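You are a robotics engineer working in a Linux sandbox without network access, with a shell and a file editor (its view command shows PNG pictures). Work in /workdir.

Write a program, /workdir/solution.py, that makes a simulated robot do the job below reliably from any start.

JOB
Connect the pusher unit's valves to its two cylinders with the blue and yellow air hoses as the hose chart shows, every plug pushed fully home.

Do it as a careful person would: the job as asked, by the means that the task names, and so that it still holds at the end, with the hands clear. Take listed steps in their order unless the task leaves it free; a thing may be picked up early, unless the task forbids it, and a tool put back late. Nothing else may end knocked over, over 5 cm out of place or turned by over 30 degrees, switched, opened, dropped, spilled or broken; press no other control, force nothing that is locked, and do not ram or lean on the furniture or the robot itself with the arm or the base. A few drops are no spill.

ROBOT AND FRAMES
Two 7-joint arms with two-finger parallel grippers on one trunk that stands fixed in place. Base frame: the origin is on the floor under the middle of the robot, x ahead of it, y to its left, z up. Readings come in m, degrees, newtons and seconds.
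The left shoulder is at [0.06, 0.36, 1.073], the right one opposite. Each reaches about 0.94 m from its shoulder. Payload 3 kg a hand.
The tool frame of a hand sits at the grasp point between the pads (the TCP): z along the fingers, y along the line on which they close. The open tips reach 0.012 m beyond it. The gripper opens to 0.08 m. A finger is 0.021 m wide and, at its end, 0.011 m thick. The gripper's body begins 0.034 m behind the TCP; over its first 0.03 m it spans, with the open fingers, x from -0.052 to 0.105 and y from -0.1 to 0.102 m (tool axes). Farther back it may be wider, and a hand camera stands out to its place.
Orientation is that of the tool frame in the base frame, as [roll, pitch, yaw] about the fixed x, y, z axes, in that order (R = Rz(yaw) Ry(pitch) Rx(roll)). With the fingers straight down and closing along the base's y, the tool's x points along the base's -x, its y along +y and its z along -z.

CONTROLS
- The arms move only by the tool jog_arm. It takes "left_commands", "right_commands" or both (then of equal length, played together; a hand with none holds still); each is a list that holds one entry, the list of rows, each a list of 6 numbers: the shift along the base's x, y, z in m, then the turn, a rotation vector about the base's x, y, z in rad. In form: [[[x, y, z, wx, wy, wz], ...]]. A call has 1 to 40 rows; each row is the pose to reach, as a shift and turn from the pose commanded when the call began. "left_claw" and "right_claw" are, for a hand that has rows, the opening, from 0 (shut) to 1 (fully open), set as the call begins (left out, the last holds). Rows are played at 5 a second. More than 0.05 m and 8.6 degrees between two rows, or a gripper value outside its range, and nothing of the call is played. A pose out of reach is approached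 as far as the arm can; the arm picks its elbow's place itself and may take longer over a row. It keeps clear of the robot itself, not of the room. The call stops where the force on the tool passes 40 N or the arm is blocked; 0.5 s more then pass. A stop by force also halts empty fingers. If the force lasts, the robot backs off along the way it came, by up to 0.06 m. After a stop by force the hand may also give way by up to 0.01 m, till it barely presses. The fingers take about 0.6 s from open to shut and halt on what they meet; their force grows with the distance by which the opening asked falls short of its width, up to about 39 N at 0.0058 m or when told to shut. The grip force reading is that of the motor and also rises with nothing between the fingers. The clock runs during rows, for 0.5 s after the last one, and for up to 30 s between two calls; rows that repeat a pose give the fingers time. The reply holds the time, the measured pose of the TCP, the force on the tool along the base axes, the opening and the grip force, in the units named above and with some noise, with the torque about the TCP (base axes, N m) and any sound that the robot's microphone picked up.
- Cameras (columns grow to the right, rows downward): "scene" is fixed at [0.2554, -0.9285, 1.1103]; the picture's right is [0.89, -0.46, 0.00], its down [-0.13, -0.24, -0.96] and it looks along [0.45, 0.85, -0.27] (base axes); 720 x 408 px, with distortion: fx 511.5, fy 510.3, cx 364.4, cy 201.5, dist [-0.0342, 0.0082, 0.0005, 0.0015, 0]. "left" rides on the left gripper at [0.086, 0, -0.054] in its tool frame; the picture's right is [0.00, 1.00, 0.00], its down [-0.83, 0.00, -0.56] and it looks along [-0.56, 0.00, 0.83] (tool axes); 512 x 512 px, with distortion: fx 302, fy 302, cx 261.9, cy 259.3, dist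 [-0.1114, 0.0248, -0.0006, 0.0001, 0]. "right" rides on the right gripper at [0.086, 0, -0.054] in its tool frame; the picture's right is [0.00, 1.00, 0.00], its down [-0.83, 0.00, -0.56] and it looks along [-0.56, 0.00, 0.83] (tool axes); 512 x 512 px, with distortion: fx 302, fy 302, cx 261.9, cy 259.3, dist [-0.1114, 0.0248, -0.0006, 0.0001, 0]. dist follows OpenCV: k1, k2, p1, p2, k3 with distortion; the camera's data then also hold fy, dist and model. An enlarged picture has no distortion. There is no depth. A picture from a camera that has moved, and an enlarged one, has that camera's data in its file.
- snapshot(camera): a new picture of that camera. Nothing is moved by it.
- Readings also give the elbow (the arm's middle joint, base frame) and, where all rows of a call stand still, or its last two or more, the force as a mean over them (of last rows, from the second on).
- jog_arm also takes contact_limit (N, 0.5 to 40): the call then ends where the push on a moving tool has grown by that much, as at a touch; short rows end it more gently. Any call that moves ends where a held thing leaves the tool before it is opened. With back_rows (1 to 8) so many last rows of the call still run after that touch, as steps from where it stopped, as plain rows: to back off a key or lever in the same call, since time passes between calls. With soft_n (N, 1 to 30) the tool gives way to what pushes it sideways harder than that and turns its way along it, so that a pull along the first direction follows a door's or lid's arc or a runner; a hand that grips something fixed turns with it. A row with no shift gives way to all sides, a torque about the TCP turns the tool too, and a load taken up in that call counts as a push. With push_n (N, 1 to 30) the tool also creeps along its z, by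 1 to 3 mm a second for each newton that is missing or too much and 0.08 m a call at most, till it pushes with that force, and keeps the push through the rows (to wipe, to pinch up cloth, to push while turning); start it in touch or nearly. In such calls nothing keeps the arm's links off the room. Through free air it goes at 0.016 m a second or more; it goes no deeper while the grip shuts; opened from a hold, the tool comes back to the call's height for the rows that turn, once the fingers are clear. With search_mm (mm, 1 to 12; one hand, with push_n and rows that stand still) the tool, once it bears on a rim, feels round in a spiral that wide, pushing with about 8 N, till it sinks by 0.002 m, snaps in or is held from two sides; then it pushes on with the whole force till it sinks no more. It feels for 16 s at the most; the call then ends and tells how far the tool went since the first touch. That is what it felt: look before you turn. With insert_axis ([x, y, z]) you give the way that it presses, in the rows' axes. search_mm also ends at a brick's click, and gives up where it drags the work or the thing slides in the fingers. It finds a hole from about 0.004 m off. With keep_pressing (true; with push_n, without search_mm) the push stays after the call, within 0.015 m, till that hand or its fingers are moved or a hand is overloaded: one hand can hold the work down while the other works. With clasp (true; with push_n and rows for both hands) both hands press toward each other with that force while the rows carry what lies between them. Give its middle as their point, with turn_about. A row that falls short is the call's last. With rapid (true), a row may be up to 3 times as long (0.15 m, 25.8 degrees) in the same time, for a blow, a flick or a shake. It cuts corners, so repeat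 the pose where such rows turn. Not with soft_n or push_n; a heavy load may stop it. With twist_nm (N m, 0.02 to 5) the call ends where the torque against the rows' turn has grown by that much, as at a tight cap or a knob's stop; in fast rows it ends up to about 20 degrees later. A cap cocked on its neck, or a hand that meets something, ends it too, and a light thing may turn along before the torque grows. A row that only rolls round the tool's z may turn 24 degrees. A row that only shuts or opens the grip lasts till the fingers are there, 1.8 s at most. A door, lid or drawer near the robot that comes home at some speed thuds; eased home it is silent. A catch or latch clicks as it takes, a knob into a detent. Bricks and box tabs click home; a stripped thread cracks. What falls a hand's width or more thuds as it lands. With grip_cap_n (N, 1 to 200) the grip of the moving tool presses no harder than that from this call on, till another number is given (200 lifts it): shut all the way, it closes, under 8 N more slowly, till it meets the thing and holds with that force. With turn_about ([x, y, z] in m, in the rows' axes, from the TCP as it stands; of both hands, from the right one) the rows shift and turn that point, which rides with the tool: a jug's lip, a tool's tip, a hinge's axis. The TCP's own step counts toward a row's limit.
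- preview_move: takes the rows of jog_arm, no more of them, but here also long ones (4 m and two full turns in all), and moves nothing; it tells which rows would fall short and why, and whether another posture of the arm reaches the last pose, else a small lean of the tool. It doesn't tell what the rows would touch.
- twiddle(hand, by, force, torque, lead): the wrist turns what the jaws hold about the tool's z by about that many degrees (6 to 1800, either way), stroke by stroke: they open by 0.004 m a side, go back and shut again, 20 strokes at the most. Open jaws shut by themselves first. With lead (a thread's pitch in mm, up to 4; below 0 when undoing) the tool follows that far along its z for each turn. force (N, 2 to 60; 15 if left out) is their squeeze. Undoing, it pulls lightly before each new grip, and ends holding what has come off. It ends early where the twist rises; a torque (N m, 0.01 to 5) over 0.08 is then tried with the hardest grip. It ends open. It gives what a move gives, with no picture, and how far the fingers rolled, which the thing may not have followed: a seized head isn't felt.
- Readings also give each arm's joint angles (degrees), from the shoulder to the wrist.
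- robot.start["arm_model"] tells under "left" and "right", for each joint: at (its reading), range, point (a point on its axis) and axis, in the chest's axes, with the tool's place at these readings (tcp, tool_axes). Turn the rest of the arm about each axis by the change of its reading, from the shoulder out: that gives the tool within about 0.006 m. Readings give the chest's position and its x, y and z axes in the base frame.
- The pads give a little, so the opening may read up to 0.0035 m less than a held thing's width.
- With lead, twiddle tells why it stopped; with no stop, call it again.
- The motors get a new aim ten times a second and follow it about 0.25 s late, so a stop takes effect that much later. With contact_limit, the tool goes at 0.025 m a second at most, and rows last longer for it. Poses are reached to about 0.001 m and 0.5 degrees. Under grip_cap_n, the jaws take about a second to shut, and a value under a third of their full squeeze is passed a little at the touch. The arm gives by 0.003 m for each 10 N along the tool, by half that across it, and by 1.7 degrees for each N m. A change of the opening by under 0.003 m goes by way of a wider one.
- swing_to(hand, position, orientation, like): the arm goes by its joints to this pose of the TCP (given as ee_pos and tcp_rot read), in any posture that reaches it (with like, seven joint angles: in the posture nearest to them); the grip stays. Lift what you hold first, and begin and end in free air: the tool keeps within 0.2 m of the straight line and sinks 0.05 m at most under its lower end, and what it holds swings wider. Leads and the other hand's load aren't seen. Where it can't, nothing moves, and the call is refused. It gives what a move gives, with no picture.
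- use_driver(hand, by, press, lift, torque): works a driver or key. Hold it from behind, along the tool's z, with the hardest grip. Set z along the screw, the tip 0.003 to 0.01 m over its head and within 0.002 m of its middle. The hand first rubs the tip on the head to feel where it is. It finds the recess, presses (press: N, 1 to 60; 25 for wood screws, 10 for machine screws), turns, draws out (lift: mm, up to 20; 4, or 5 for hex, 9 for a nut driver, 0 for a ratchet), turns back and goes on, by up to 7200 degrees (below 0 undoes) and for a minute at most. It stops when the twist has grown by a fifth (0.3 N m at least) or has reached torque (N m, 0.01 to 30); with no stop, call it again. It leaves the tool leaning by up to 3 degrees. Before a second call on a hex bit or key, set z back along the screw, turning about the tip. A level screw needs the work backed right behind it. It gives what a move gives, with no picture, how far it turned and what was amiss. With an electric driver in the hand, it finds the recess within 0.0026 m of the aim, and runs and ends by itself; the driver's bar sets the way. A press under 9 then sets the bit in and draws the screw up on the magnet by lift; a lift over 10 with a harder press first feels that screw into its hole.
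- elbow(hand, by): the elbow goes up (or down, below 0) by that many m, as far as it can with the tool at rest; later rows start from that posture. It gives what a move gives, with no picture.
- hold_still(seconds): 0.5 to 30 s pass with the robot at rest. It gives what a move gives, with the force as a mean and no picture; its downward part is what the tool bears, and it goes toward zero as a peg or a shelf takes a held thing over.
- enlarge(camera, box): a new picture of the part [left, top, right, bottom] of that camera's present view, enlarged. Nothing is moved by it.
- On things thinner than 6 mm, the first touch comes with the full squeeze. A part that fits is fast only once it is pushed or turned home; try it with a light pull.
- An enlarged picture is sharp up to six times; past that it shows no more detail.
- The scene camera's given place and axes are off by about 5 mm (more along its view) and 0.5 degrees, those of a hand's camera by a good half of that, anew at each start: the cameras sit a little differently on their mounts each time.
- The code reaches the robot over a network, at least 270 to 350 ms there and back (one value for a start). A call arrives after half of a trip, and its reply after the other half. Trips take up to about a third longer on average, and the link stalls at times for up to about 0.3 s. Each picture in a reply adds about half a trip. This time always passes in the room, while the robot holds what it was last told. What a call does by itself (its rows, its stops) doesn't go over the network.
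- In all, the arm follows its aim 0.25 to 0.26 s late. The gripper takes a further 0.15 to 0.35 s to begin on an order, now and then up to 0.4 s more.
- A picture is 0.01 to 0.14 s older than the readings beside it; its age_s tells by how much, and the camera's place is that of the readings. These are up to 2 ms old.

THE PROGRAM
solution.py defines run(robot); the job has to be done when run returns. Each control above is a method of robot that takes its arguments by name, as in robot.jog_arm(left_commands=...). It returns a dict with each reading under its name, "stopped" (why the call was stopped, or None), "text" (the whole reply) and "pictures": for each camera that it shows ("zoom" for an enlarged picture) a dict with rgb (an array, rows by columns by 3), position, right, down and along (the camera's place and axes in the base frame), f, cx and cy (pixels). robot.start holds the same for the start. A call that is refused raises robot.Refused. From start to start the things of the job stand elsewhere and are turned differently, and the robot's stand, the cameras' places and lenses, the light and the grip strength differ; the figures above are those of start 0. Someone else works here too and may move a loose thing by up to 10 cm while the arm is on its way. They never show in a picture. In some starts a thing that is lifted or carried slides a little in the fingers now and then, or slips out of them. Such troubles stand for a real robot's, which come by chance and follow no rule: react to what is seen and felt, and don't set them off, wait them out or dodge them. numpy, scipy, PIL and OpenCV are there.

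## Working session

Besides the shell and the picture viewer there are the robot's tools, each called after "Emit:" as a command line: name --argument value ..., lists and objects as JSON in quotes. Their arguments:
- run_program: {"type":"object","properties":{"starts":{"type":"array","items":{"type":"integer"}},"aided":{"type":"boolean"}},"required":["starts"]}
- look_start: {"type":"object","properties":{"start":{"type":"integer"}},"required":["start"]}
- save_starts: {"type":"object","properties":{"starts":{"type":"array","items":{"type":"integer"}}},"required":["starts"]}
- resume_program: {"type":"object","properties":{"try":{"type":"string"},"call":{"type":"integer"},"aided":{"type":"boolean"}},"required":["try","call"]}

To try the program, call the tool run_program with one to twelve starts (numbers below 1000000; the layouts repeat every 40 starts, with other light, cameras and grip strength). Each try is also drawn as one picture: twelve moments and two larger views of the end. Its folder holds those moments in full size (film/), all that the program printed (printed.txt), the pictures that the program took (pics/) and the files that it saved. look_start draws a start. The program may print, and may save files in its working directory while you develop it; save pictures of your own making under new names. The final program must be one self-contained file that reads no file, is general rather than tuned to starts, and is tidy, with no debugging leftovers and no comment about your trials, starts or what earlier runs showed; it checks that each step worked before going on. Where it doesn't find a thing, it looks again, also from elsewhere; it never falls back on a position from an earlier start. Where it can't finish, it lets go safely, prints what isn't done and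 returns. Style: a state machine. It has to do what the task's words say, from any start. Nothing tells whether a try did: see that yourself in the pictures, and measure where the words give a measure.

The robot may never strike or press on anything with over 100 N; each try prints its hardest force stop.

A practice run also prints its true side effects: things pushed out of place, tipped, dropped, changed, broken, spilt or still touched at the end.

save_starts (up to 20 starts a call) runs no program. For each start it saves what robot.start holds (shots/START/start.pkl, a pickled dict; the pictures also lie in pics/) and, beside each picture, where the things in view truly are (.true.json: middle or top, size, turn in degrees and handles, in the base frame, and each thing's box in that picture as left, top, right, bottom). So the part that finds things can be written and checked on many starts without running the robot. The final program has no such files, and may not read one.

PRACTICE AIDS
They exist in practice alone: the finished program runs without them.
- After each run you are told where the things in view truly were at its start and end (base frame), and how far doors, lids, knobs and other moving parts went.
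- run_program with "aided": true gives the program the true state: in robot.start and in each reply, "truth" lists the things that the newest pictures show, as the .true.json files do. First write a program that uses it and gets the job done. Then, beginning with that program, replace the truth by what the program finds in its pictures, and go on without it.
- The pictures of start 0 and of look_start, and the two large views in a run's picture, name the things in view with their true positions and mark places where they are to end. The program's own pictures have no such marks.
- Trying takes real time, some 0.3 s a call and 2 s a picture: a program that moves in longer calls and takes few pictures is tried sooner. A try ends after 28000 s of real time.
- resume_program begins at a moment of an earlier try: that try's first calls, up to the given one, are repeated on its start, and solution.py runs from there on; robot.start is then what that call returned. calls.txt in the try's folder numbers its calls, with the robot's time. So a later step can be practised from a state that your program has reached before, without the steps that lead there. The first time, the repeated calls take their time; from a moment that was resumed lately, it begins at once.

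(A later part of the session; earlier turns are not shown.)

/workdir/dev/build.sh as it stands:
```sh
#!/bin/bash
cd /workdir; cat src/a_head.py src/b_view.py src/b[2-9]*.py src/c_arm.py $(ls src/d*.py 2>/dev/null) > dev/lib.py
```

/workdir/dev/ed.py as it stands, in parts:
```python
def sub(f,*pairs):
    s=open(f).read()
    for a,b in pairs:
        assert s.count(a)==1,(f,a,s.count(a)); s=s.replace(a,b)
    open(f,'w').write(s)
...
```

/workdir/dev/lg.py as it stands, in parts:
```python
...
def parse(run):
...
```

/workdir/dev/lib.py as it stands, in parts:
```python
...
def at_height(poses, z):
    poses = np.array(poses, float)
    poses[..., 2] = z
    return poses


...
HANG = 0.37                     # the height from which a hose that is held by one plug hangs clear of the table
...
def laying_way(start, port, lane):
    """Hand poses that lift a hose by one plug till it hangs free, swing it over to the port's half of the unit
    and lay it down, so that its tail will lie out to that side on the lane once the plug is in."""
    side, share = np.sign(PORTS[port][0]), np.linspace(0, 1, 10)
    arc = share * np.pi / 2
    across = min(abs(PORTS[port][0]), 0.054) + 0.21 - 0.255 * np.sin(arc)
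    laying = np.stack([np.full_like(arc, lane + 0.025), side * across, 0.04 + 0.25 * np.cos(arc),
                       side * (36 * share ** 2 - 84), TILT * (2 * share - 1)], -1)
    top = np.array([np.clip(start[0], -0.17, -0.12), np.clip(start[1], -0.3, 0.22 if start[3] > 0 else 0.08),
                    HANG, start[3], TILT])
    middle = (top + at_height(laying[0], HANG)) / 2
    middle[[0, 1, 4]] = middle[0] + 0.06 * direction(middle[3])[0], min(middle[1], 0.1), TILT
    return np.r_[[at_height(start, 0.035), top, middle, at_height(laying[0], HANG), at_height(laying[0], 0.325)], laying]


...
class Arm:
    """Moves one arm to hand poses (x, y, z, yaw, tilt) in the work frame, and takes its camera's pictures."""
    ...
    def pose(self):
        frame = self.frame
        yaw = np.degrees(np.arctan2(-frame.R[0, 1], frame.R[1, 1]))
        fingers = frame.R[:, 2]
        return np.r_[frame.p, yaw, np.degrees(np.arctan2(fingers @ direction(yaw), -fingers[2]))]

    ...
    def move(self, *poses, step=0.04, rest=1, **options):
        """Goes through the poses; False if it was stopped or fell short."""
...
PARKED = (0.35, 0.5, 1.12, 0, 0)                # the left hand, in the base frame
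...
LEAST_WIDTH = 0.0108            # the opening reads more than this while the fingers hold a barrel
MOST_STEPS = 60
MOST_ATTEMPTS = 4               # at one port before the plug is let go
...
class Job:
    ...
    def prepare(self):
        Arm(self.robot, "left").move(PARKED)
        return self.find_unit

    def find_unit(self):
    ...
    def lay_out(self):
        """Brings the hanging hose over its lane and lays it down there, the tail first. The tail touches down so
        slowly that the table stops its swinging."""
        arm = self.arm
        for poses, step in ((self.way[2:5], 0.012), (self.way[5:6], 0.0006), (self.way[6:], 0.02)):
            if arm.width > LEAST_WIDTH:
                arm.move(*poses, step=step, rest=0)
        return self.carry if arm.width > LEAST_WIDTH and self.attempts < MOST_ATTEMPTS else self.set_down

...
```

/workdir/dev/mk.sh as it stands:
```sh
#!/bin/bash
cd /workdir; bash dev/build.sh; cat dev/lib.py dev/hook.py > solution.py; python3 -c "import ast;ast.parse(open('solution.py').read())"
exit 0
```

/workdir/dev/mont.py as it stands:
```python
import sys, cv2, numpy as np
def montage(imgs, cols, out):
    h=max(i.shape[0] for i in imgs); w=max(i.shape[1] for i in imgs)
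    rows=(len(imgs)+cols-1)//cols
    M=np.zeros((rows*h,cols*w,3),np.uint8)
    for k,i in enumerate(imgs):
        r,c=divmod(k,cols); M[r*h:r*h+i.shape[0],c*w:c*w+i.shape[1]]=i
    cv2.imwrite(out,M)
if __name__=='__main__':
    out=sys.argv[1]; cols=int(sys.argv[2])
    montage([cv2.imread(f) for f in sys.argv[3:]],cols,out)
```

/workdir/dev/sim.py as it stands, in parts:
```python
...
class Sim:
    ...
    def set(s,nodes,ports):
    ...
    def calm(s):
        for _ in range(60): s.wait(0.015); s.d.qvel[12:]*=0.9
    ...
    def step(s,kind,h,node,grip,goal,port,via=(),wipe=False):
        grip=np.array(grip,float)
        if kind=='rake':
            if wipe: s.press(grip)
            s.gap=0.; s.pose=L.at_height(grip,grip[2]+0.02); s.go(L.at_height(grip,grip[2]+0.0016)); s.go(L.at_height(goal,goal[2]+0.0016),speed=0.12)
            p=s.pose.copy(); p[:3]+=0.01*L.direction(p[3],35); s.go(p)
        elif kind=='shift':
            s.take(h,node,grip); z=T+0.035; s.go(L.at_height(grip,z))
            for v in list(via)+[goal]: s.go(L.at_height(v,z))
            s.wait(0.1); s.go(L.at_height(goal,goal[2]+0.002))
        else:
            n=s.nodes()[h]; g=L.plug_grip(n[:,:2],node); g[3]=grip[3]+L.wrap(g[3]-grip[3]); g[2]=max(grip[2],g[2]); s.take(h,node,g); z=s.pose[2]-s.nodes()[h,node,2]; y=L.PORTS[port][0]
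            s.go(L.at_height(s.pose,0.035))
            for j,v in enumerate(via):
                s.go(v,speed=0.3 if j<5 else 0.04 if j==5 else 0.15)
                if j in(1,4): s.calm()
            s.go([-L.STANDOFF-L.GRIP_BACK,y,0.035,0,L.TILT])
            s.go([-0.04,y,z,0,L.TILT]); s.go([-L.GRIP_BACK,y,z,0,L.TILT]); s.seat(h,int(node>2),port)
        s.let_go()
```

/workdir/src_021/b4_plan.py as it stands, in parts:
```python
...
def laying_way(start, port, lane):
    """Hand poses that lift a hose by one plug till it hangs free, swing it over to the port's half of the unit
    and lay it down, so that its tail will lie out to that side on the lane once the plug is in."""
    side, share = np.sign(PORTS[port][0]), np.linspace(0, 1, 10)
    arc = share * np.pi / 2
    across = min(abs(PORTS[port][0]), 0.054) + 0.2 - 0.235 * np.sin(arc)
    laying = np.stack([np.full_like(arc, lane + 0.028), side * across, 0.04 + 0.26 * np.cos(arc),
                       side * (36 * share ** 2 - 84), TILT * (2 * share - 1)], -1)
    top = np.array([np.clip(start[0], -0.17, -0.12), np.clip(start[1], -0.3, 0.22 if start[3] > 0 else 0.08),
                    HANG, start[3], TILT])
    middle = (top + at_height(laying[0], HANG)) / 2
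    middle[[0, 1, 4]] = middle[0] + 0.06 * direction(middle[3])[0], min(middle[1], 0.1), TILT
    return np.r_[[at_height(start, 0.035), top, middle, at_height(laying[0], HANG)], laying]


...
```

```bash
cd /workdir; export OMP_NUM_THREADS=1; python3 dev/tails.py runs/025_* | cut -c1-150; python3 dev/logv.py runs/025_start28 0 7; rm -rf src_025; cp -r src src_025; cp dev/lib.py dev/lib_025.py
```

```text
025_start18 2A lane -0.20 x -0.205 dx -0.005 dy 0.263 z 0.007 head 93 (model 95) pitch ['0.0', [-0.22, -0.22, -94.71]]
025_start18 1B lane -0.13 x -0.119 dx 0.011 dy 0.289 z 0.005 head 73 (model 68) pitch ['-0.4', [-0.15, -0.26, -64.05]]
025_start18 1A lane -0.17 x -0.128 dx 0.042 dy 0.278 z 0.005 head 71 (model 82) pitch ['-1.1', [-0.22, -0.06, -94.45]]
025_start18 2B lane -0.15 x -0.146 dx 0.004 dy 0.279 z 0.004 head 79 (model 75) pitch ['-2.1', [-0.19, -0.16, -94.22]]
025_start23 2B lane -0.19 x -0.192 dx -0.002 dy 0.269 z 0.005 head 95 (model 91) pitch ['0.0', [-0.21, -0.32, -109.91]]
025_start23 1B lane -0.20 x -0.202 dx -0.002 dy 0.270 z 0.008 head 97 (model 95) pitch ['-0.9', [-0.15, 0.08, 96.18]]
025_start23 1A lane -0.16 x -0.151 dx 0.009 dy 0.285 z 0.006 head 82 (model 78) pitch ['0.4', [-0.16, -0.25, -91.11]]
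025_start23 2A lane -0.18 x -0.182 dx -0.002 dy 0.271 z 0.006 head 91 (model 86) pitch ['-1.5', [-0.2, 0.27, 113.74]]
025_start26 1A lane -0.16 x -0.156 dx 0.004 dy 0.280 z 0.005 head 84 (model 78) pitch ['2.4', [-0.16, 0.28, 92.47]]
025_start26 1B lane -0.19 x -0.184 dx 0.006 dy 0.275 z 0.006 head 90 (model 91) pitch ['4.7', [-0.15, -0.32, -95.71]]
025_start26 2A lane -0.16 x -0.160 dx 0.000 dy 0.283 z 0.006 head 86 (model 78) pitch ['0.0', [-0.2, -0.15, -89.04]]
025_start26 2B lane -0.15 x -0.154 dx -0.004 dy 0.282 z 0.005 head 83 (model 75) pitch ['11.2', [-0.13, 0.29, 96.85]]
025_start28 2B lane -0.15 x -0.140 dx 0.010 dy 0.282 z 0.005 head 74 (model 75) pitch ['0.5', [-0.21, -0.05, -95.33]]
025_start28 1B lane -0.20 x -0.198 dx 0.002 dy 0.272 z 0.006 head 97 (model 95) pitch ['-1.5', [-0.21, 0.32, 96.48]]
025_start28 1A lane -0.16 x -0.167 dx -0.007 dy 0.274 z 0.008 head 87 (model 78) pitch ['0.6', [-0.14, 0.27, 100.18]]
025_start29 1A lane -0.16 x -0.155 dx 0.005 dy 0.282 z 0.007 head 81 (model 78) pitch ['0.5', [-0.15, -0.1, -75.14]]
025_start29 1B lane -0.15 x -0.143 dx 0.007 dy 0.285 z 0.006 head 80 (model 75) pitch ['0.4', [-0.07, -0.33, -90.85]]
025_start29 2A lane -0.16 x -0.158 dx 0.002 dy 0.280 z 0.004 head 84 (model 78) pitch ['-1.7', [-0.2, 0.22, 90.02]]
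025_start29 2B lane -0.15 x -0.146 dx 0.004 dy 0.282 z 0.004 head 80 (model 75) pitch ['-0.4', [-0.16, 0.21, 96.5]]
025_start34 2B lane -0.13 x -0.121 dx 0.009 dy 0.288 z 0.004 head 74 (model 68) pitch ['0.0', [-0.22, -0.15, -97.11]]
025_start34 1B lane -0.20 x -0.195 dx 0.005 dy 0.271 z 0.006 head 92 (model 95) pitch ['3.6', [-0.13, -0.31, -89.8]]
025_start34 2A lane -0.18 x -0.179 dx 0.001 dy 0.273 z 0.004 head 88 (model 86) pitch ['-0.9', [-0.18, -0.26, -89.15]]
025_start34 1A lane -0.16 x -0.155 dx 0.005 dy 0.283 z 0.005 head 83 (model 78) pitch ['3.0', [-0.2, -0.07, -98.56]]
/025_start4 2B lane -0.19 x -0.194 dx -0.004 dy 0.274 z 0.005 head 94 (model 91) pitch ['0.9', [-0.19, -0.35, -93.59]]
/025_start4 2A lane -0.18 x -0.181 dx -0.001 dy 0.274 z 0.005 head 90 (model 86) pitch ['1.1', [-0.14, -0.3, -78.52]]
/025_start4 1A lane -0.16 x -0.155 dx 0.005 dy 0.282 z 0.004 head 81 (model 78) pitch ['0.4', [-0.22, -0.19, -99.18]]
/025_start4 1B lane -0.17 x -0.173 dx -0.003 dy 0.273 z 0.005 head 87 (model 82) pitch ['0.9', [-0.14, 0.26, 74.59]]
/025_start8 2A lane -0.17 x -0.169 dx 0.001 dy 0.278 z 0.006 head 88 (model 82) pitch ['-3.0', [-0.12, 0.11, 82.72]]
/025_start8 1A lane -0.16 x -0.155 dx 0.005 dy 0.280 z 0.007 head 84 (model 78) pitch ['0.3', [-0.21, -0.16, -91.37]]
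/025_start8 2B lane -0.15 x -0.156 dx -0.006 dy 0.286 z 0.001 head 82 (model 75) pitch ['8.0', [-0.13, -0.27, -110.09]]
/025_start8 1B lane -0.17 x -0.167 dx 0.003 dy 0.273 z 0.008 head 86 (model 82) pitch ['-0.9', [-0.14, 0.19, 106.67]]
31 mean [-1.6700e-01  3.0000e-03  2.7800e-01  8.5114e+01] std [1.900e-02 8.000e-03 6.000e-03 6.734e+00]
```

View /workdir/dev/m.png

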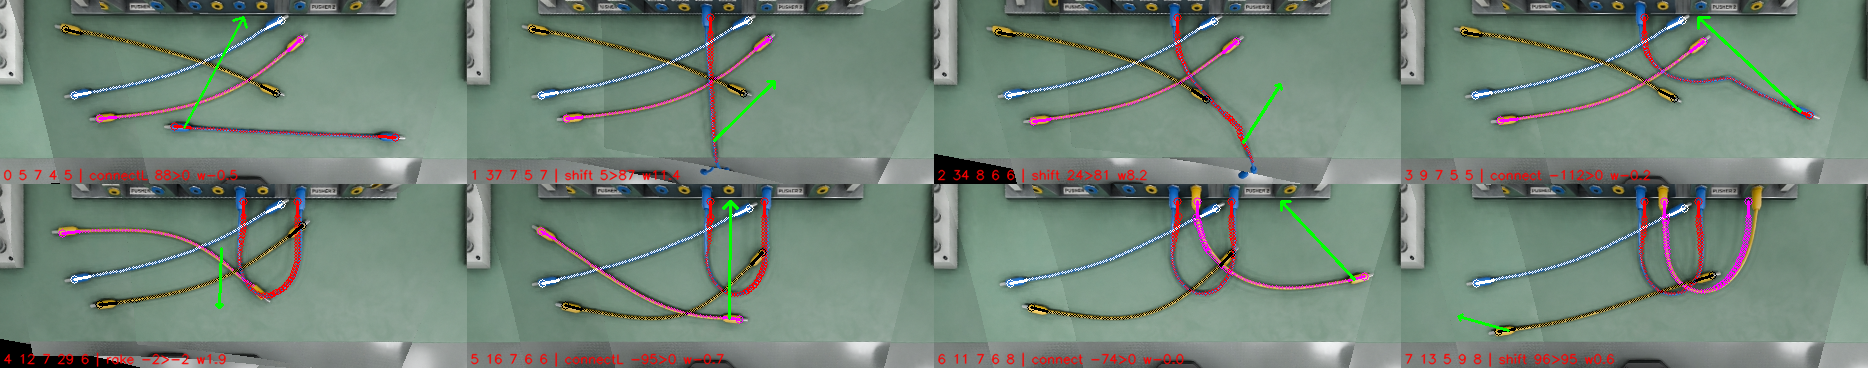

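View /workdir/runs/025_start28/film.png

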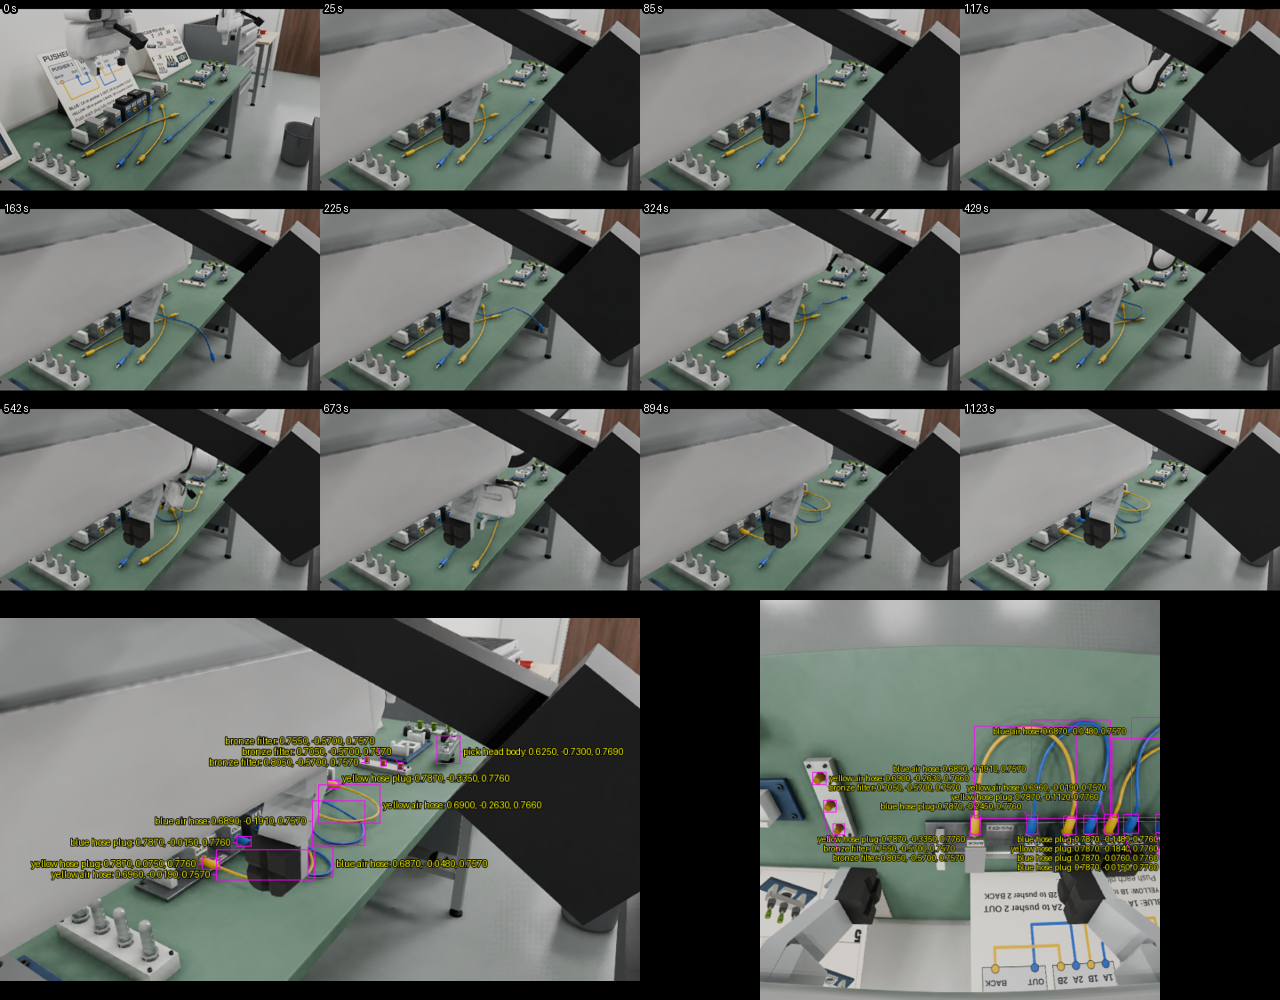

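```bash
cd /workdir && awk '/^plan/{n++} n==1' runs/025_start28/log.txt | cut -c1-200 | head -60; ls runs/025_start28/film; sed -n 28,42p runs/025_start28/calls.txt | cut -c1-150
```

```text
plan (call 21)
   step connect 0 (None, None) 2 [-0.198, 0.09, -0.02, 87.665, 20.0] [-0.198, 0.09, -0.02, 87.665, 20.0] 2A -0.51 cpu 0.5
approach (call 21)
   play 22 12 -> [-0.1982, 0.0896, 0.11] [87.7, 20.0] at [-0.196, 0.0868, 0.111] [87.1, 20.2] w 0.0218 F [0.3, 0.3, -0.5] {'right_claw': 0.27499999999999997} t 53.8  
   play 23 7 -> [-0.1982, 0.0896, 0.0299] [87.7, 20.0] at [-0.1989, 0.0894, 0.0296] [88.1, 20.1] w 0.0218 F [0.0, -0.1, -1.2] {} t 56.0  
   view 10 call 24
   fit: d [-1.6, 0.4, 0.0] tip [-1.6, 0.4, 0.0] dh -0.1 dp 0.0 q 0.92
   play 25 6 -> [-0.1988, 0.0879, -0.0031] [87.6, 20.0] at [-0.1988, 0.089, -0.0029] [87.6, 20.1] w 0.0218 F [0.5, -0.2, 0.2] {'contact_limit': 6} t 59.0  
   play 26 3 -> [-0.1988, 0.0879, -0.0031] [87.6, 20.0] at [-0.1992, 0.0875, -0.003] [87.6, 20.1] w 0.0218 F [-1.4, -0.2, -0.5] {'contact_limit': 6} t 60.4  
feel_table (call 26)
   play 27 21 -> [-0.1988, 0.0879, -0.0251] [87.6, 20.0] at [-0.1984, 0.0878, -0.0198] [87.2, 19.8] w 0.0218 F [0.4, 0.5, 0.7] {'contact_limit': 4} t 64.8 stopped in row 18 (right hand): the force on 
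descend (call 27)
   play 28 2 -> [-0.1988, 0.0879, -0.019] [87.6, 20.0] at [-0.1989, 0.0881, -0.0187] [87.6, 19.7] w 0.0219 F [0.6, 0.1, 0.2] {'contact_limit': 4} t 66.0  
grip (call 28)
   play 29 4 -> [-0.1989, 0.0881, -0.0187] [87.6, 19.7] at [-0.1989, 0.088, -0.0189] [87.6, 20.1] w 0.0127 F [-0.3, 0.3, 0.4] {'right_claw': 0.0} t 67.7  
lift (call 29)
   play 30 28 -> [-0.17, 0.088, 0.37] [87.6, 20.0] at [-0.1698, 0.0893, 0.3696] [87.6, 20.1] w 0.0127 F [0.6, -0.1, -0.5] {'contact_limit': 8} t 84.4  
lay_out (call 30)
   play 31 32 -> [-0.135, -0.228, 0.325] [84.0, -20.0] at [-0.1361, -0.2298, 0.3234] [84.3, -20.3] w 0.0127 F [-0.9, -0.8, -0.5] {} t 91.6  
   play 32 34 -> [-0.1354, -0.2287, 0.3031] [84.1, -20.1] at [-0.1337, -0.2284, 0.3051] [83.8, -20.1] w 0.0127 F [0.3, -0.4, -0.1] {} t 99.3  
   play 33 22 -> [-0.135, -0.228, 0.29] [84.0, -20.0] at [-0.1362, -0.2281, 0.2897] [84.3, -20.1] w 0.0127 F [0.1, 0.2, -0.1] {} t 104.6  
   play 34 27 -> [-0.135, 0.027, 0.04] [48.0, 20.0] at [-0.135, 0.0261, 0.0389] [47.9, 20.2] w 0.0127 F [-0.2, 0.3, 0.0] {} t 110.9  
carry (call 34)
   play 35 8 -> [-0.073, -0.018, 0.035] [0.0, 20.1] at [-0.0732, -0.0164, 0.0367] [-0.0, 19.9] w 0.0127 F [-0.3, -0.9, -0.1] {'contact_limit': 10} t 115.0  
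inspect (call 35)
   play 36 5 -> [-0.046, -0.018, 0.0211] [0.0, 20.1] at [-0.0457, -0.0193, 0.0202] [-0.0, 19.9] w 0.0127 F [-0.5, 0.7, -0.8] {'contact_limit': 8} t 117.2  
   view 11 call 37
   held: d [-0.0, 0.8, -0.7] tip [-0.0, 0.8, -0.9] dp -1.2 q 0.68
line_up (call 37)
   play 38 4 -> [-0.0402, -0.0188, 0.0094] [0.0, 21.3] at [-0.0406, -0.0188, 0.0093] [-0.1, 21.5] w 0.0127 F [-0.3, -0.7, -0.3] {'contact_limit': 5} t 120.4  
push (call 38)
   play 39 28 -> [-0.0092, -0.0188, 0.0094] [0.0, 21.3] at [-0.0205, -0.0184, 0.0096] [-0.3, 21.2] w 0.0127 F [-4.6, -2.6, 1.5] {'contact_limit': 17} t 125.6 stopped in row 22 (right hand): the force 
test_hold (call 39)
   play 40 19 -> [-0.0345, -0.0184, 0.0096] [-0.3, 21.2] at [-0.0206, -0.0184, 0.0096] [-0.3, 21.3] w 0.0127 F [0.4, -1.6, 0.0] {'contact_limit': 5} t 127.2 stopped in row 4 (right hand): the force on
release (call 40)
   play 41 4 -> [-0.0206, -0.0184, 0.0096] [-0.3, 21.3] at [-0.0206, -0.0184, 0.0096] [-0.3, 21.3] w 0.0217 F [-0.1, 0.0, 0.5] {'right_claw': 0.27499999999999997} t 128.8  
   play 42 8 -> [-0.0206, -0.0184, 0.11] [-0.3, 21.3] at [-0.0214, -0.0181, 0.11] [-0.3, 21.2] w 0.0217 F [0.7, -0.2, 0.0] {} t 131.2  
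survey (call 42)
   play 43 9 -> [-0.17, -0.22, 0.235] [0.0, 0.0] at [-0.1667, -0.2212, 0.2342] [0.4, 0.2] w 0.0799 F [0.0, 0.1, 0.4] {'right_claw': 1.0} t 134.0  
   view 12 call 44
   play 45 5 -> [-0.1, -0.08, 0.21] [0.0, -15.0] at [-0.1014, -0.0781, 0.2102] [-0.2, -15.0] w 0.0799 F [-0.3, 0.8, 0.8] {'right_claw': 1.0} t 136.5  
   view 13 call 46
   play 47 5 -> [-0.1, 0.08, 0.21] [0.0, -15.0] at [-0.1006, 0.0797, 0.21] [0.1, -15.0] w 0.0799 F [0.0, -0.2, -1.0] {'right_claw': 1.0} t 138.7  
   view 14 call 48
   play 49 5 -> [-0.17, 0.22, 0.235] [0.0, 0.0] at [-0.1689, 0.2199, 0.2363] [-0.1, -0.1] w 0.0799 F [0.4, 0.4, 0.2] {'right_claw': 1.0} t 141.1  
   view 15 call 50
   hoses [(0, ('2A', None), 36, False, False), (0, (None, None), 6, False, True), (1, (None, None), 5, False, True), (1, (None, None), 6, False, True)] cpu 20.1
survey (call 50)
   play 51 3 -> [-0.191, 0.216, 0.2469] [-8.1, 0.0] at [-0.1919, 0.2165, 0.2455] [-8.0, 0.1] w 0.0799 F [0.6, 0.9, 1.0] {'right_claw': 1.0} t 162.8  
   view 16 call 52
   play 53 6 -> [-0.0828, 0.0591, 0.2251] [-13.2, -15.0] at [-0.0828, 0.0572, 0.2264] [-13.0, -14.8] w 0.0799 F [0.8, 0.1, -0.1] {'right_claw': 1.0} t 165.4  
   view 17 call 54
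   play 55 5 -> [-0.0766, -0.1018, 0.2149] [-12.5, -15.0] at [-0.0776, -0.1003, 0.2142] [-12.5, -15.2] w 0.0799 F [0.1, 0.3, 0.8] {'right_claw': 1.0} t 168.1  
   view 18 call 56
   play 57 6 -> [-0.1657, -0.2343, 0.2388] [-4.9, 0.0] at [-0.1657, -0.2348, 0.2389] [-5.1, -0.1] w 0.0799 F [-0.4, -0.2, 0.0] {'right_claw': 1.0} t 170.7  
   view 19 call 58
   hoses [(0, ('2A', None), 36, False, False), (0, (None, None), 7, False, True), (1, (None, None), 5, False, True), (1, (None, None), 7, False, True)] cpu 11.5
00_0s.png
01_25s.png
02_85s.png
03_117s.png
04_163s.png
05_225s.png
06_324s.png
07_429s.png
08_542s.png
09_673s.png
10_894s.png
11_1123s.png
28 66.0 s jog_arm
29 67.7 s jog_arm
30 84.4 s jog_arm
31 91.6 s jog_arm
32 99.3 s jog_arm
33 104.6 s jog_arm
34 110.9 s jog_arm
35 115.0 s jog_arm
36 117.2 s jog_arm
37 117.5 s enlarge
38 120.4 s jog_arm
39 125.6 s jog_arm
40 127.2 s jog_arm
41 128.8 s jog_arm
42 131.2 s jog_arm
```

```bash
cd /workdir && cat > solution.py <<'E'
def run(robot):
    for k in range(6): robot.snapshot(camera='scene')
E
```

```text
(no output)
```

Emit:
resume_program --try "025_start28" --call 31

```text
start 28: the program ran to its end; ended at 92 s after 6 calls; force stops 0; side effects: air hose0 a is still touched; picture: runs/026_start28/film.png
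truly, at the start (base frame, m): blue air hose middle [0.587, -0.222, 0.743]; blue hose plug middle [0.597, -0.03, 0.747], turned 177.0 degrees; blue hose plug middle [0.58, -0.414, 0.747], turned -3.0 degrees; yellow air hose middle [0.727, -0.02, 0.745]; yellow hose plug middle [0.772, 0.166, 0.747], turned -12.0 degrees; yellow hose plug middle [0.662, -0.2, 0.747], turned 161.0 degrees; blue air hose middle [0.706, -0.035, 0.743]; blue hose plug middle [0.655, 0.15, 0.747], turned -168.0 degrees; blue hose plug middle [0.786, -0.208, 0.747], turned 29.0 degrees; yellow air hose middle [0.658, -0.08, 0.743]; yellow hose plug middle [0.613, 0.105, 0.747], turned -174.0 degrees; yellow hose plug middle [0.75, -0.245, 0.747], turned 39.0 degrees; guide pillar middle [0.7, 0.275, 0.784], turned 0.0 degrees; guide pillar middle [0.75, 0.275, 0.784], turned 0.0 degrees; guide pillar middle [0.8, 0.275, 0.784], turned 0.0 degrees; thick guide pillar middle [0.85, 0.275, 0.784], turned 0.0 degrees
truly, at the end (base frame, m): blue air hose middle [0.652, -0.434, 0.975]; blue hose plug middle [0.66, -0.356, 1.085], turned -113.0 degrees; blue hose plug middle [0.652, -0.438, 0.787], turned -85.0 degrees; yellow air hose middle [0.727, -0.02, 0.745]; yellow hose plug middle [0.772, 0.166, 0.747], turned -12.0 degrees; yellow hose plug middle [0.662, -0.2, 0.747], turned 161.0 degrees; blue air hose middle [0.706, -0.035, 0.743]; blue hose plug middle [0.655, 0.15, 0.747], turned -168.0 degrees; blue hose plug middle [0.786, -0.208, 0.747], turned 29.0 degrees; yellow air hose middle [0.658, -0.08, 0.743]; yellow hose plug middle [0.613, 0.105, 0.747], turned -174.0 degrees; yellow hose plug middle [0.75, -0.245, 0.747], turned 39.0 degrees; bronze filter middle [0.705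, -0.57, 0.757], turned 0.0 degrees; bronze filter middle [0.755, -0.57, 0.757], turned 0.0 degrees; bronze filter middle [0.805, -0.57, 0.757], turned 0.0 degrees
```

Emit:
resume_program --try "025_start28" --call 33

```text
start 28: the program ran to its end; ended at 104 s after 6 calls; force stops 0; side effects: air hose0 a is still touched; picture: runs/027_start28/film.png
truly, at the start (base frame, m): blue air hose middle [0.587, -0.222, 0.743]; blue hose plug middle [0.597, -0.03, 0.747], turned 177.0 degrees; blue hose plug middle [0.58, -0.414, 0.747], turned -3.0 degrees; yellow air hose middle [0.727, -0.02, 0.745]; yellow hose plug middle [0.772, 0.166, 0.747], turned -12.0 degrees; yellow hose plug middle [0.662, -0.2, 0.747], turned 161.0 degrees; blue air hose middle [0.706, -0.035, 0.743]; blue hose plug middle [0.655, 0.15, 0.747], turned -168.0 degrees; blue hose plug middle [0.786, -0.208, 0.747], turned 29.0 degrees; yellow air hose middle [0.658, -0.08, 0.743]; yellow hose plug middle [0.613, 0.105, 0.747], turned -174.0 degrees; yellow hose plug middle [0.75, -0.245, 0.747], turned 39.0 degrees; guide pillar middle [0.7, 0.275, 0.784], turned 0.0 degrees; guide pillar middle [0.75, 0.275, 0.784], turned 0.0 degrees; guide pillar middle [0.8, 0.275, 0.784], turned 0.0 degrees; thick guide pillar middle [0.85, 0.275, 0.784], turned 0.0 degrees
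truly, at the end (base frame, m): blue air hose middle [0.636, -0.446, 0.946]; blue hose plug middle [0.66, -0.355, 1.051], turned -112.0 degrees; blue hose plug middle [0.608, -0.47, 0.762], turned -91.0 degrees; yellow air hose middle [0.727, -0.02, 0.745]; yellow hose plug middle [0.772, 0.166, 0.747], turned -12.0 degrees; yellow hose plug middle [0.662, -0.2, 0.747], turned 161.0 degrees; blue air hose middle [0.706, -0.035, 0.743]; blue hose plug middle [0.655, 0.15, 0.747], turned -168.0 degrees; blue hose plug middle [0.786, -0.208, 0.747], turned 29.0 degrees; yellow air hose middle [0.658, -0.08, 0.743]; yellow hose plug middle [0.613, 0.105, 0.747], turned -174.0 degrees; yellow hose plug middle [0.75, -0.245, 0.747], turned 39.0 degrees; bronze filter middle [0.705, -0.57, 0.757], turned 0.0 degrees; bronze filter middle [0.755, -0.57, 0.757], turned 0.0 degrees; bronze filter middle [0.805, -0.57, 0.757], turned 0.0 degrees
```

Emit:
resume_program --try "025_start28" --call 34

```text
start 28: the program ran to its end; ended at 111 s after 6 calls; force stops 0; side effects: air hose0 a is still touched; picture: runs/028_start28/film.png
truly, at the start (base frame, m): blue air hose middle [0.587, -0.222, 0.743]; blue hose plug middle [0.597, -0.03, 0.747], turned 177.0 degrees; blue hose plug middle [0.58, -0.414, 0.747], turned -3.0 degrees; yellow air hose middle [0.727, -0.02, 0.745]; yellow hose plug middle [0.772, 0.166, 0.747], turned -12.0 degrees; yellow hose plug middle [0.662, -0.2, 0.747], turned 161.0 degrees; blue air hose middle [0.706, -0.035, 0.743]; blue hose plug middle [0.655, 0.15, 0.747], turned -168.0 degrees; blue hose plug middle [0.786, -0.208, 0.747], turned 29.0 degrees; yellow air hose middle [0.658, -0.08, 0.743];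 yellow hose plug middle [0.613, 0.105, 0.747], turned -174.0 degrees; yellow hose plug middle [0.75, -0.245, 0.747], turned 39.0 degrees; guide pillar middle [0.7, 0.275, 0.784], turned 0.0 degrees; guide pillar middle [0.75, 0.275, 0.784], turned 0.0 degrees; guide pillar middle [0.8, 0.275, 0.784], turned 0.0 degrees; thick guide pillar middle [0.85, 0.275, 0.784], turned 0.0 degrees
truly, at the end (base frame, m): blue air hose middle [0.627, -0.258, 0.758]; blue hose plug middle [0.669, -0.095, 0.806], turned 133.0 degrees; blue hose plug middle [0.659, -0.441, 0.747], turned -163.0 degrees; yellow air hose middle [0.727, -0.02, 0.745]; yellow hose plug middle [0.772, 0.166, 0.747], turned -12.0 degrees; yellow hose plug middle [0.662, -0.2, 0.747], turned 161.0 degrees; blue air hose middle [0.706, -0.035, 0.743]; blue hose plug middle [0.655, 0.15, 0.747], turned -168.0 degrees; yellow air hose middle [0.658, -0.08, 0.743]; yellow hose plug middle [0.613, 0.105, 0.747], turned -174.0 degrees; guide pillar middle [0.7, 0.275, 0.784], turned 0.0 degrees; guide pillar middle [0.75, 0.275, 0.784], turned 0.0 degrees; guide pillar middle [0.8, 0.275, 0.784], turned 0.0 degrees; thick guide pillar middle [0.85, 0.275, 0.784], turned 0.0 degrees
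```

```bash
cd /workdir && bash dev/mk.sh; python3 - <<'E'
import sys,glob; sys.path.insert(0,'dev')
from io_ import *
ims=[]
for r in ('026','027','028'):
    fs=sorted(f for f in glob.glob(f'runs/{r}_start28/pics/*scene*.png'))[-6:]
    for f in fs[::2]:
        im=cv2.imread(f); ims.append(cv2.resize(im[60:330,300:620],None,fx=1.7,fy=1.7))
montage(ims,3,'dev/m.png')
E
```

```text
(no output)
```

View /workdir/dev/m.png

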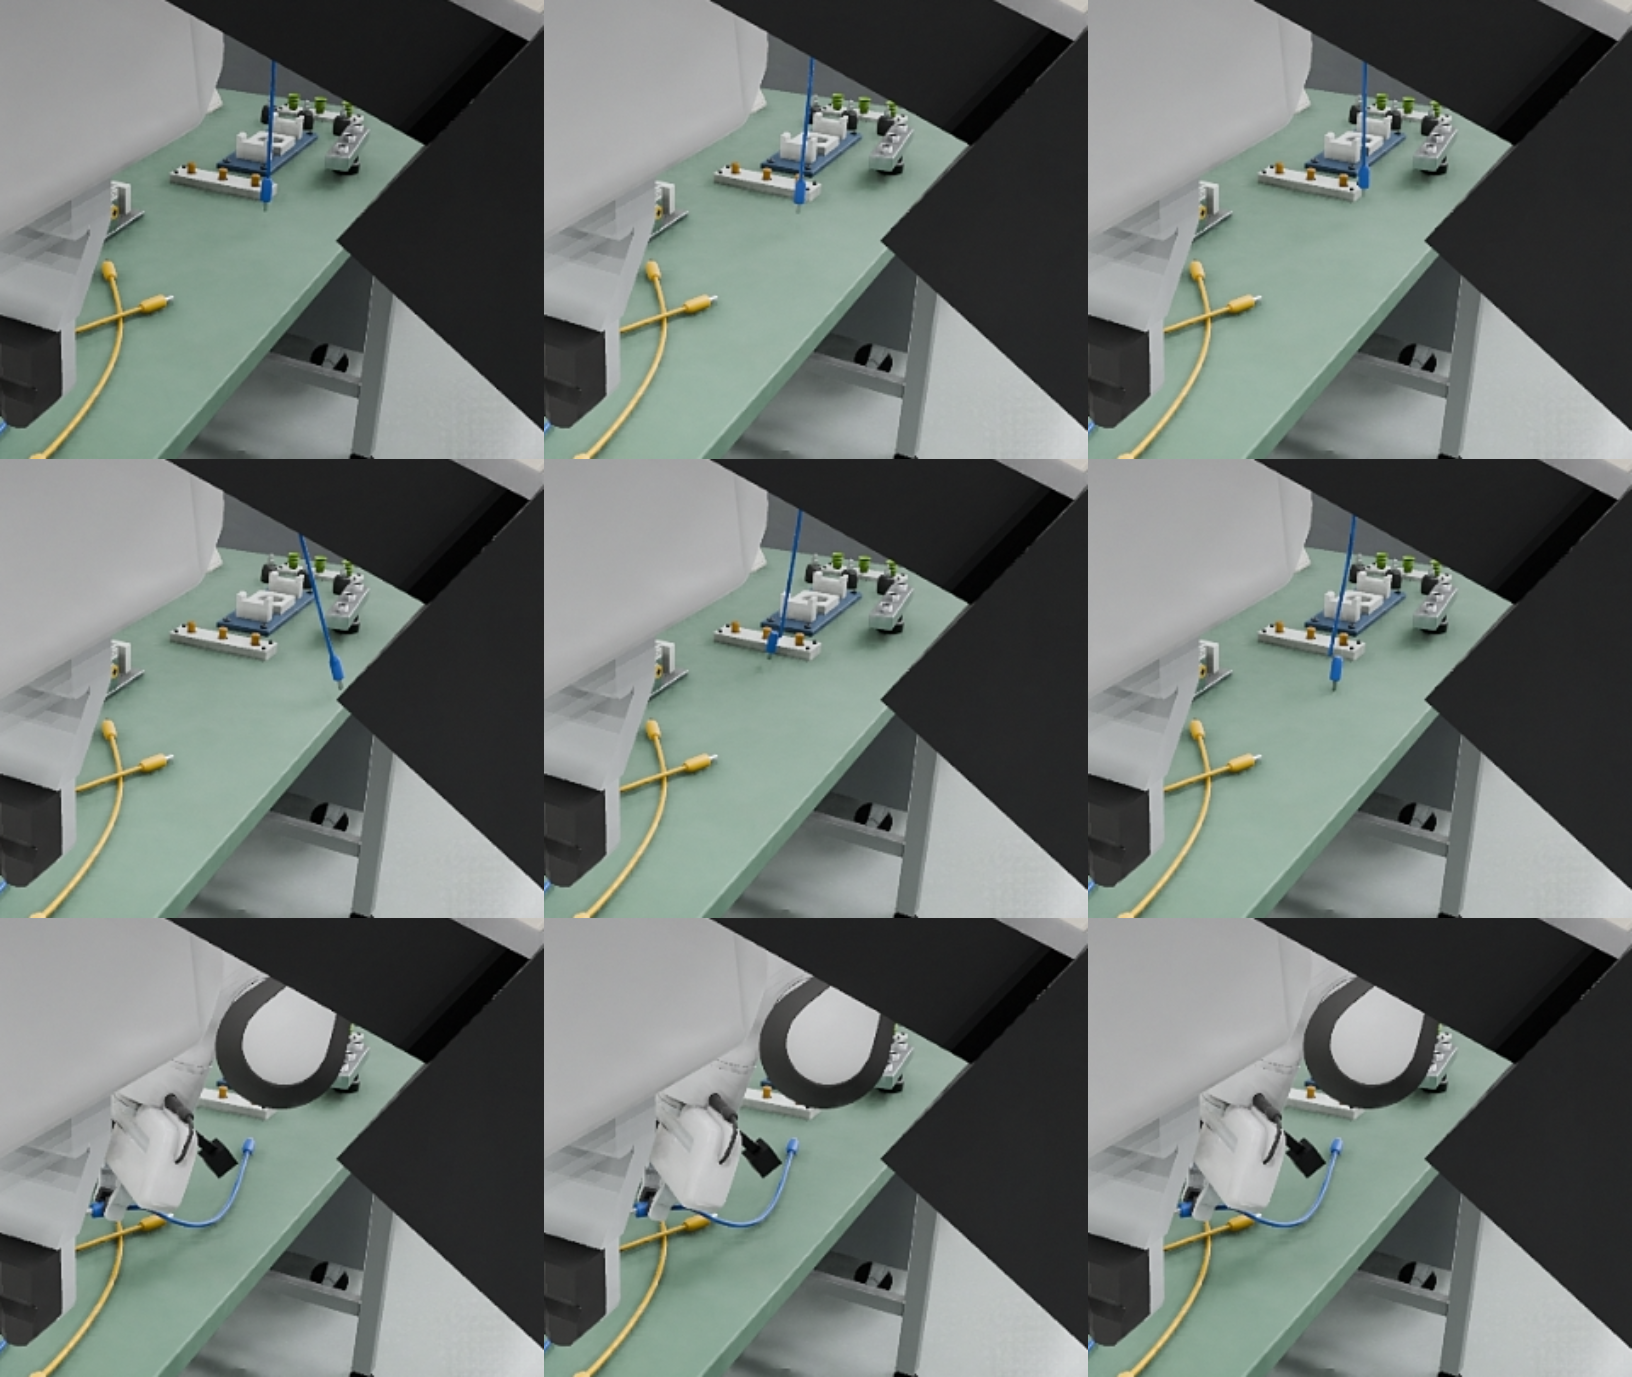

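```bash
cd /workdir && cat > solution.py <<'E'
def run(robot):
    for k in range(2): robot.snapshot(camera='scene')
E
```

```text
(no output)
```

Emit:
resume_program --try "025_start28" --call 35

```text
start 28: the program ran to its end; ended at 113 s after 2 calls; force stops 0; side effects: air hose0 a is still touched; picture: runs/029_start28/film.png
truly, at the start (base frame, m): blue air hose middle [0.587, -0.222, 0.743]; blue hose plug middle [0.597, -0.03, 0.747], turned 177.0 degrees; blue hose plug middle [0.58, -0.414, 0.747], turned -3.0 degrees; yellow air hose middle [0.727, -0.02, 0.745]; yellow hose plug middle [0.772, 0.166, 0.747], turned -12.0 degrees; yellow hose plug middle [0.662, -0.2, 0.747], turned 161.0 degrees; blue air hose middle [0.706, -0.035, 0.743]; blue hose plug middle [0.655, 0.15, 0.747], turned -168.0 degrees; blue hose plug middle [0.786, -0.208, 0.747], turned 29.0 degrees; yellow air hose middle [0.658, -0.08, 0.743]; yellow hose plug middle [0.613, 0.105, 0.747], turned -174.0 degrees; yellow hose plug middle [0.75, -0.245, 0.747], turned 39.0 degrees; guide pillar middle [0.7, 0.275, 0.784], turned 0.0 degrees; guide pillar middle [0.75, 0.275, 0.784], turned 0.0 degrees; guide pillar middle [0.8, 0.275, 0.784], turned 0.0 degrees; thick guide pillar middle [0.85, 0.275, 0.784], turned 0.0 degrees
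truly, at the end (base frame, m): blue air hose middle [0.643, -0.263, 0.756]; blue hose plug middle [0.733, -0.146, 0.801], turned 89.0 degrees; blue hose plug middle [0.656, -0.442, 0.747], turned -161.0 degrees; yellow air hose middle [0.727, -0.02, 0.745]; yellow hose plug middle [0.772, 0.166, 0.747], turned -12.0 degrees; yellow hose plug middle [0.662, -0.2, 0.747], turned 161.0 degrees; blue air hose middle [0.706, -0.035, 0.743]; blue hose plug middle [0.655, 0.15, 0.747], turned -168.0 degrees; blue hose plug middle [0.786, -0.208, 0.747], turned 29.0 degrees; yellow air hose middle [0.658, -0.08, 0.743]; yellow hose plug middle [0.613, 0.105, 0.747], turned -174.0 degrees; yellow hose plug middle [0.75, -0.245, 0.747], turned 39.0 degrees; guide pillar middle [0.7, 0.275, 0.784], turned 0.0 degrees; guide pillar middle [0.75, 0.275, 0.784], turned 0.0 degrees; guide pillar middle [0.8, 0.275, 0.784], turned 0.0 degrees; thick guide pillar middle [0.85, 0.275, 0.784], turned 0.0 degrees
```

```bash
cd /workdir && bash dev/mk.sh; python3 - <<'E'
import sys,glob; sys.path.insert(0,'dev')
from io_ import *
ims=[]
for f in sorted(glob.glob('runs/029_start28/pics/*scene*.png'))[-2:]+['runs/025_start28/film/03_117s.png']:
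    im=cv2.imread(f); im=cv2.resize(im,(720,408)); ims.append(cv2.resize(im[60:400,300:620],None,fx=1.5,fy=1.5))
montage(ims,3,'dev/m.png')
E
```

```text
(no output)
```

View /workdir/dev/m.png

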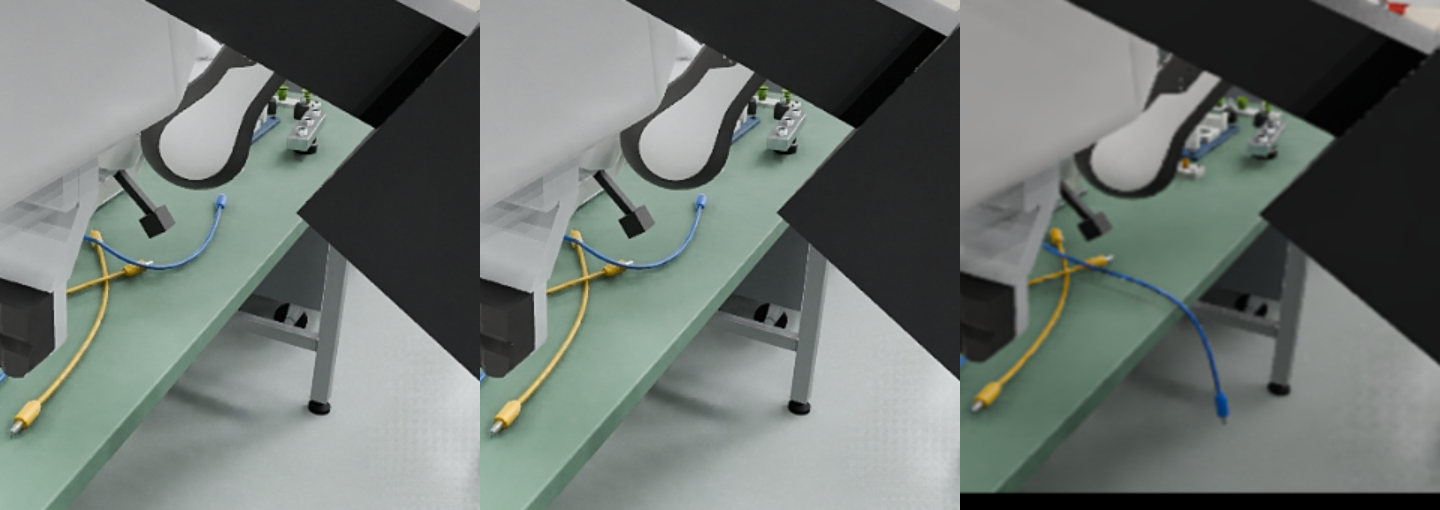

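```bash
cd /workdir && python3 - <<'E'
import sys; sys.path.insert(0,'dev')
from ed import *
sub('src/b4_plan.py',("at_height(laying[0], HANG), at_height(laying[0], 0.325)], laying]","at_height(laying[0], HANG)], laying]"))
sub('src/d_job.py',
("((self.way[2:5], 0.012), (self.way[5:6], 0.0006), (self.way[6:], 0.02))","((self.way[2:4], 0.012), (self.way[4:5], 0.0006), (self.way[5:], 0.02))"),
("""the tail first. The tail touches down so
        slowly that the table stops its swinging.""","""the tail first. It comes down slowly,
        so that the tail has stopped swinging when it meets the table."""),
("""        Arm(self.robot, "left").move(PARKED)
        return self.find_unit
""",'''        """Takes the left arm out of the right one's way."""
        left = Arm(self.robot, "left")
        for _ in range(3):
            if left.move(PARKED):
                break
        return self.find_unit if left.pose[1] > PARKED[1] - 0.1 else self.finish
'''),
("MOST_STEPS = 60","MOST_STEPS = 80"))
sub('dev/sim.py',("speed=0.3 if j<5 else 0.04 if j==5 else 0.15)","speed=0.3 if j<4 else 0.08 if j==4 else 0.15)"),("if j in(1,4): s.calm()","if j in(1,3): s.calm()"))
E
bash dev/mk.sh; awk 'length>120{print FILENAME":"FNR": "length}' src/*.py; python3 - <<'E'
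import ast,collections,re
s=open('/workdir/dev/lib.py').read(); t=ast.parse(s)
names=[n.name for n in ast.walk(t) if isinstance(n,(ast.FunctionDef,ast.ClassDef))]
names+=[x.id for n in t.body if isinstance(n,ast.Assign) for tg in n.targets for x in ast.walk(tg) if isinstance(x,ast.Name)]
names+=[a.asname or a.name for n in t.body if isinstance(n,(ast.Import,ast.ImportFrom)) for a in n.names]
names+=[n.attr for n in ast.walk(t) if isinstance(n,ast.Attribute) and isinstance(n.ctx,ast.Store)]
print([n for n in set(names) if len(re.findall(r'\b'+n+r'\b',s))<2])
for f in ast.walk(t):
    if isinstance(f,ast.FunctionDef):
        st={n.id for n in ast.walk(f) if isinstance(n,ast.Name) and isinstance(n.ctx,ast.Store)}|{a.arg for a in f.args.args}; ld={n.id for n in ast.walk(f) if isinstance(n,ast.Name) and isinstance(n.ctx,ast.Load)}
        u=st-ld-{'_','self'}
        if u: print(f.name,u)
E
(LONG=14 nohup python3 dev/reh.py v3 100 170 > /tmp/reh_v3.txt 2>&1 &)
```

```text
src/b2_hoses.py:237: 122
src/b2_hoses.py:295: 121
src/b2_hoses.py:302: 122
src/b4_plan.py:218: 121
src/b4_plan.py:362: 121
src/b4_plan.py:420: 123
['__matmul__']
```

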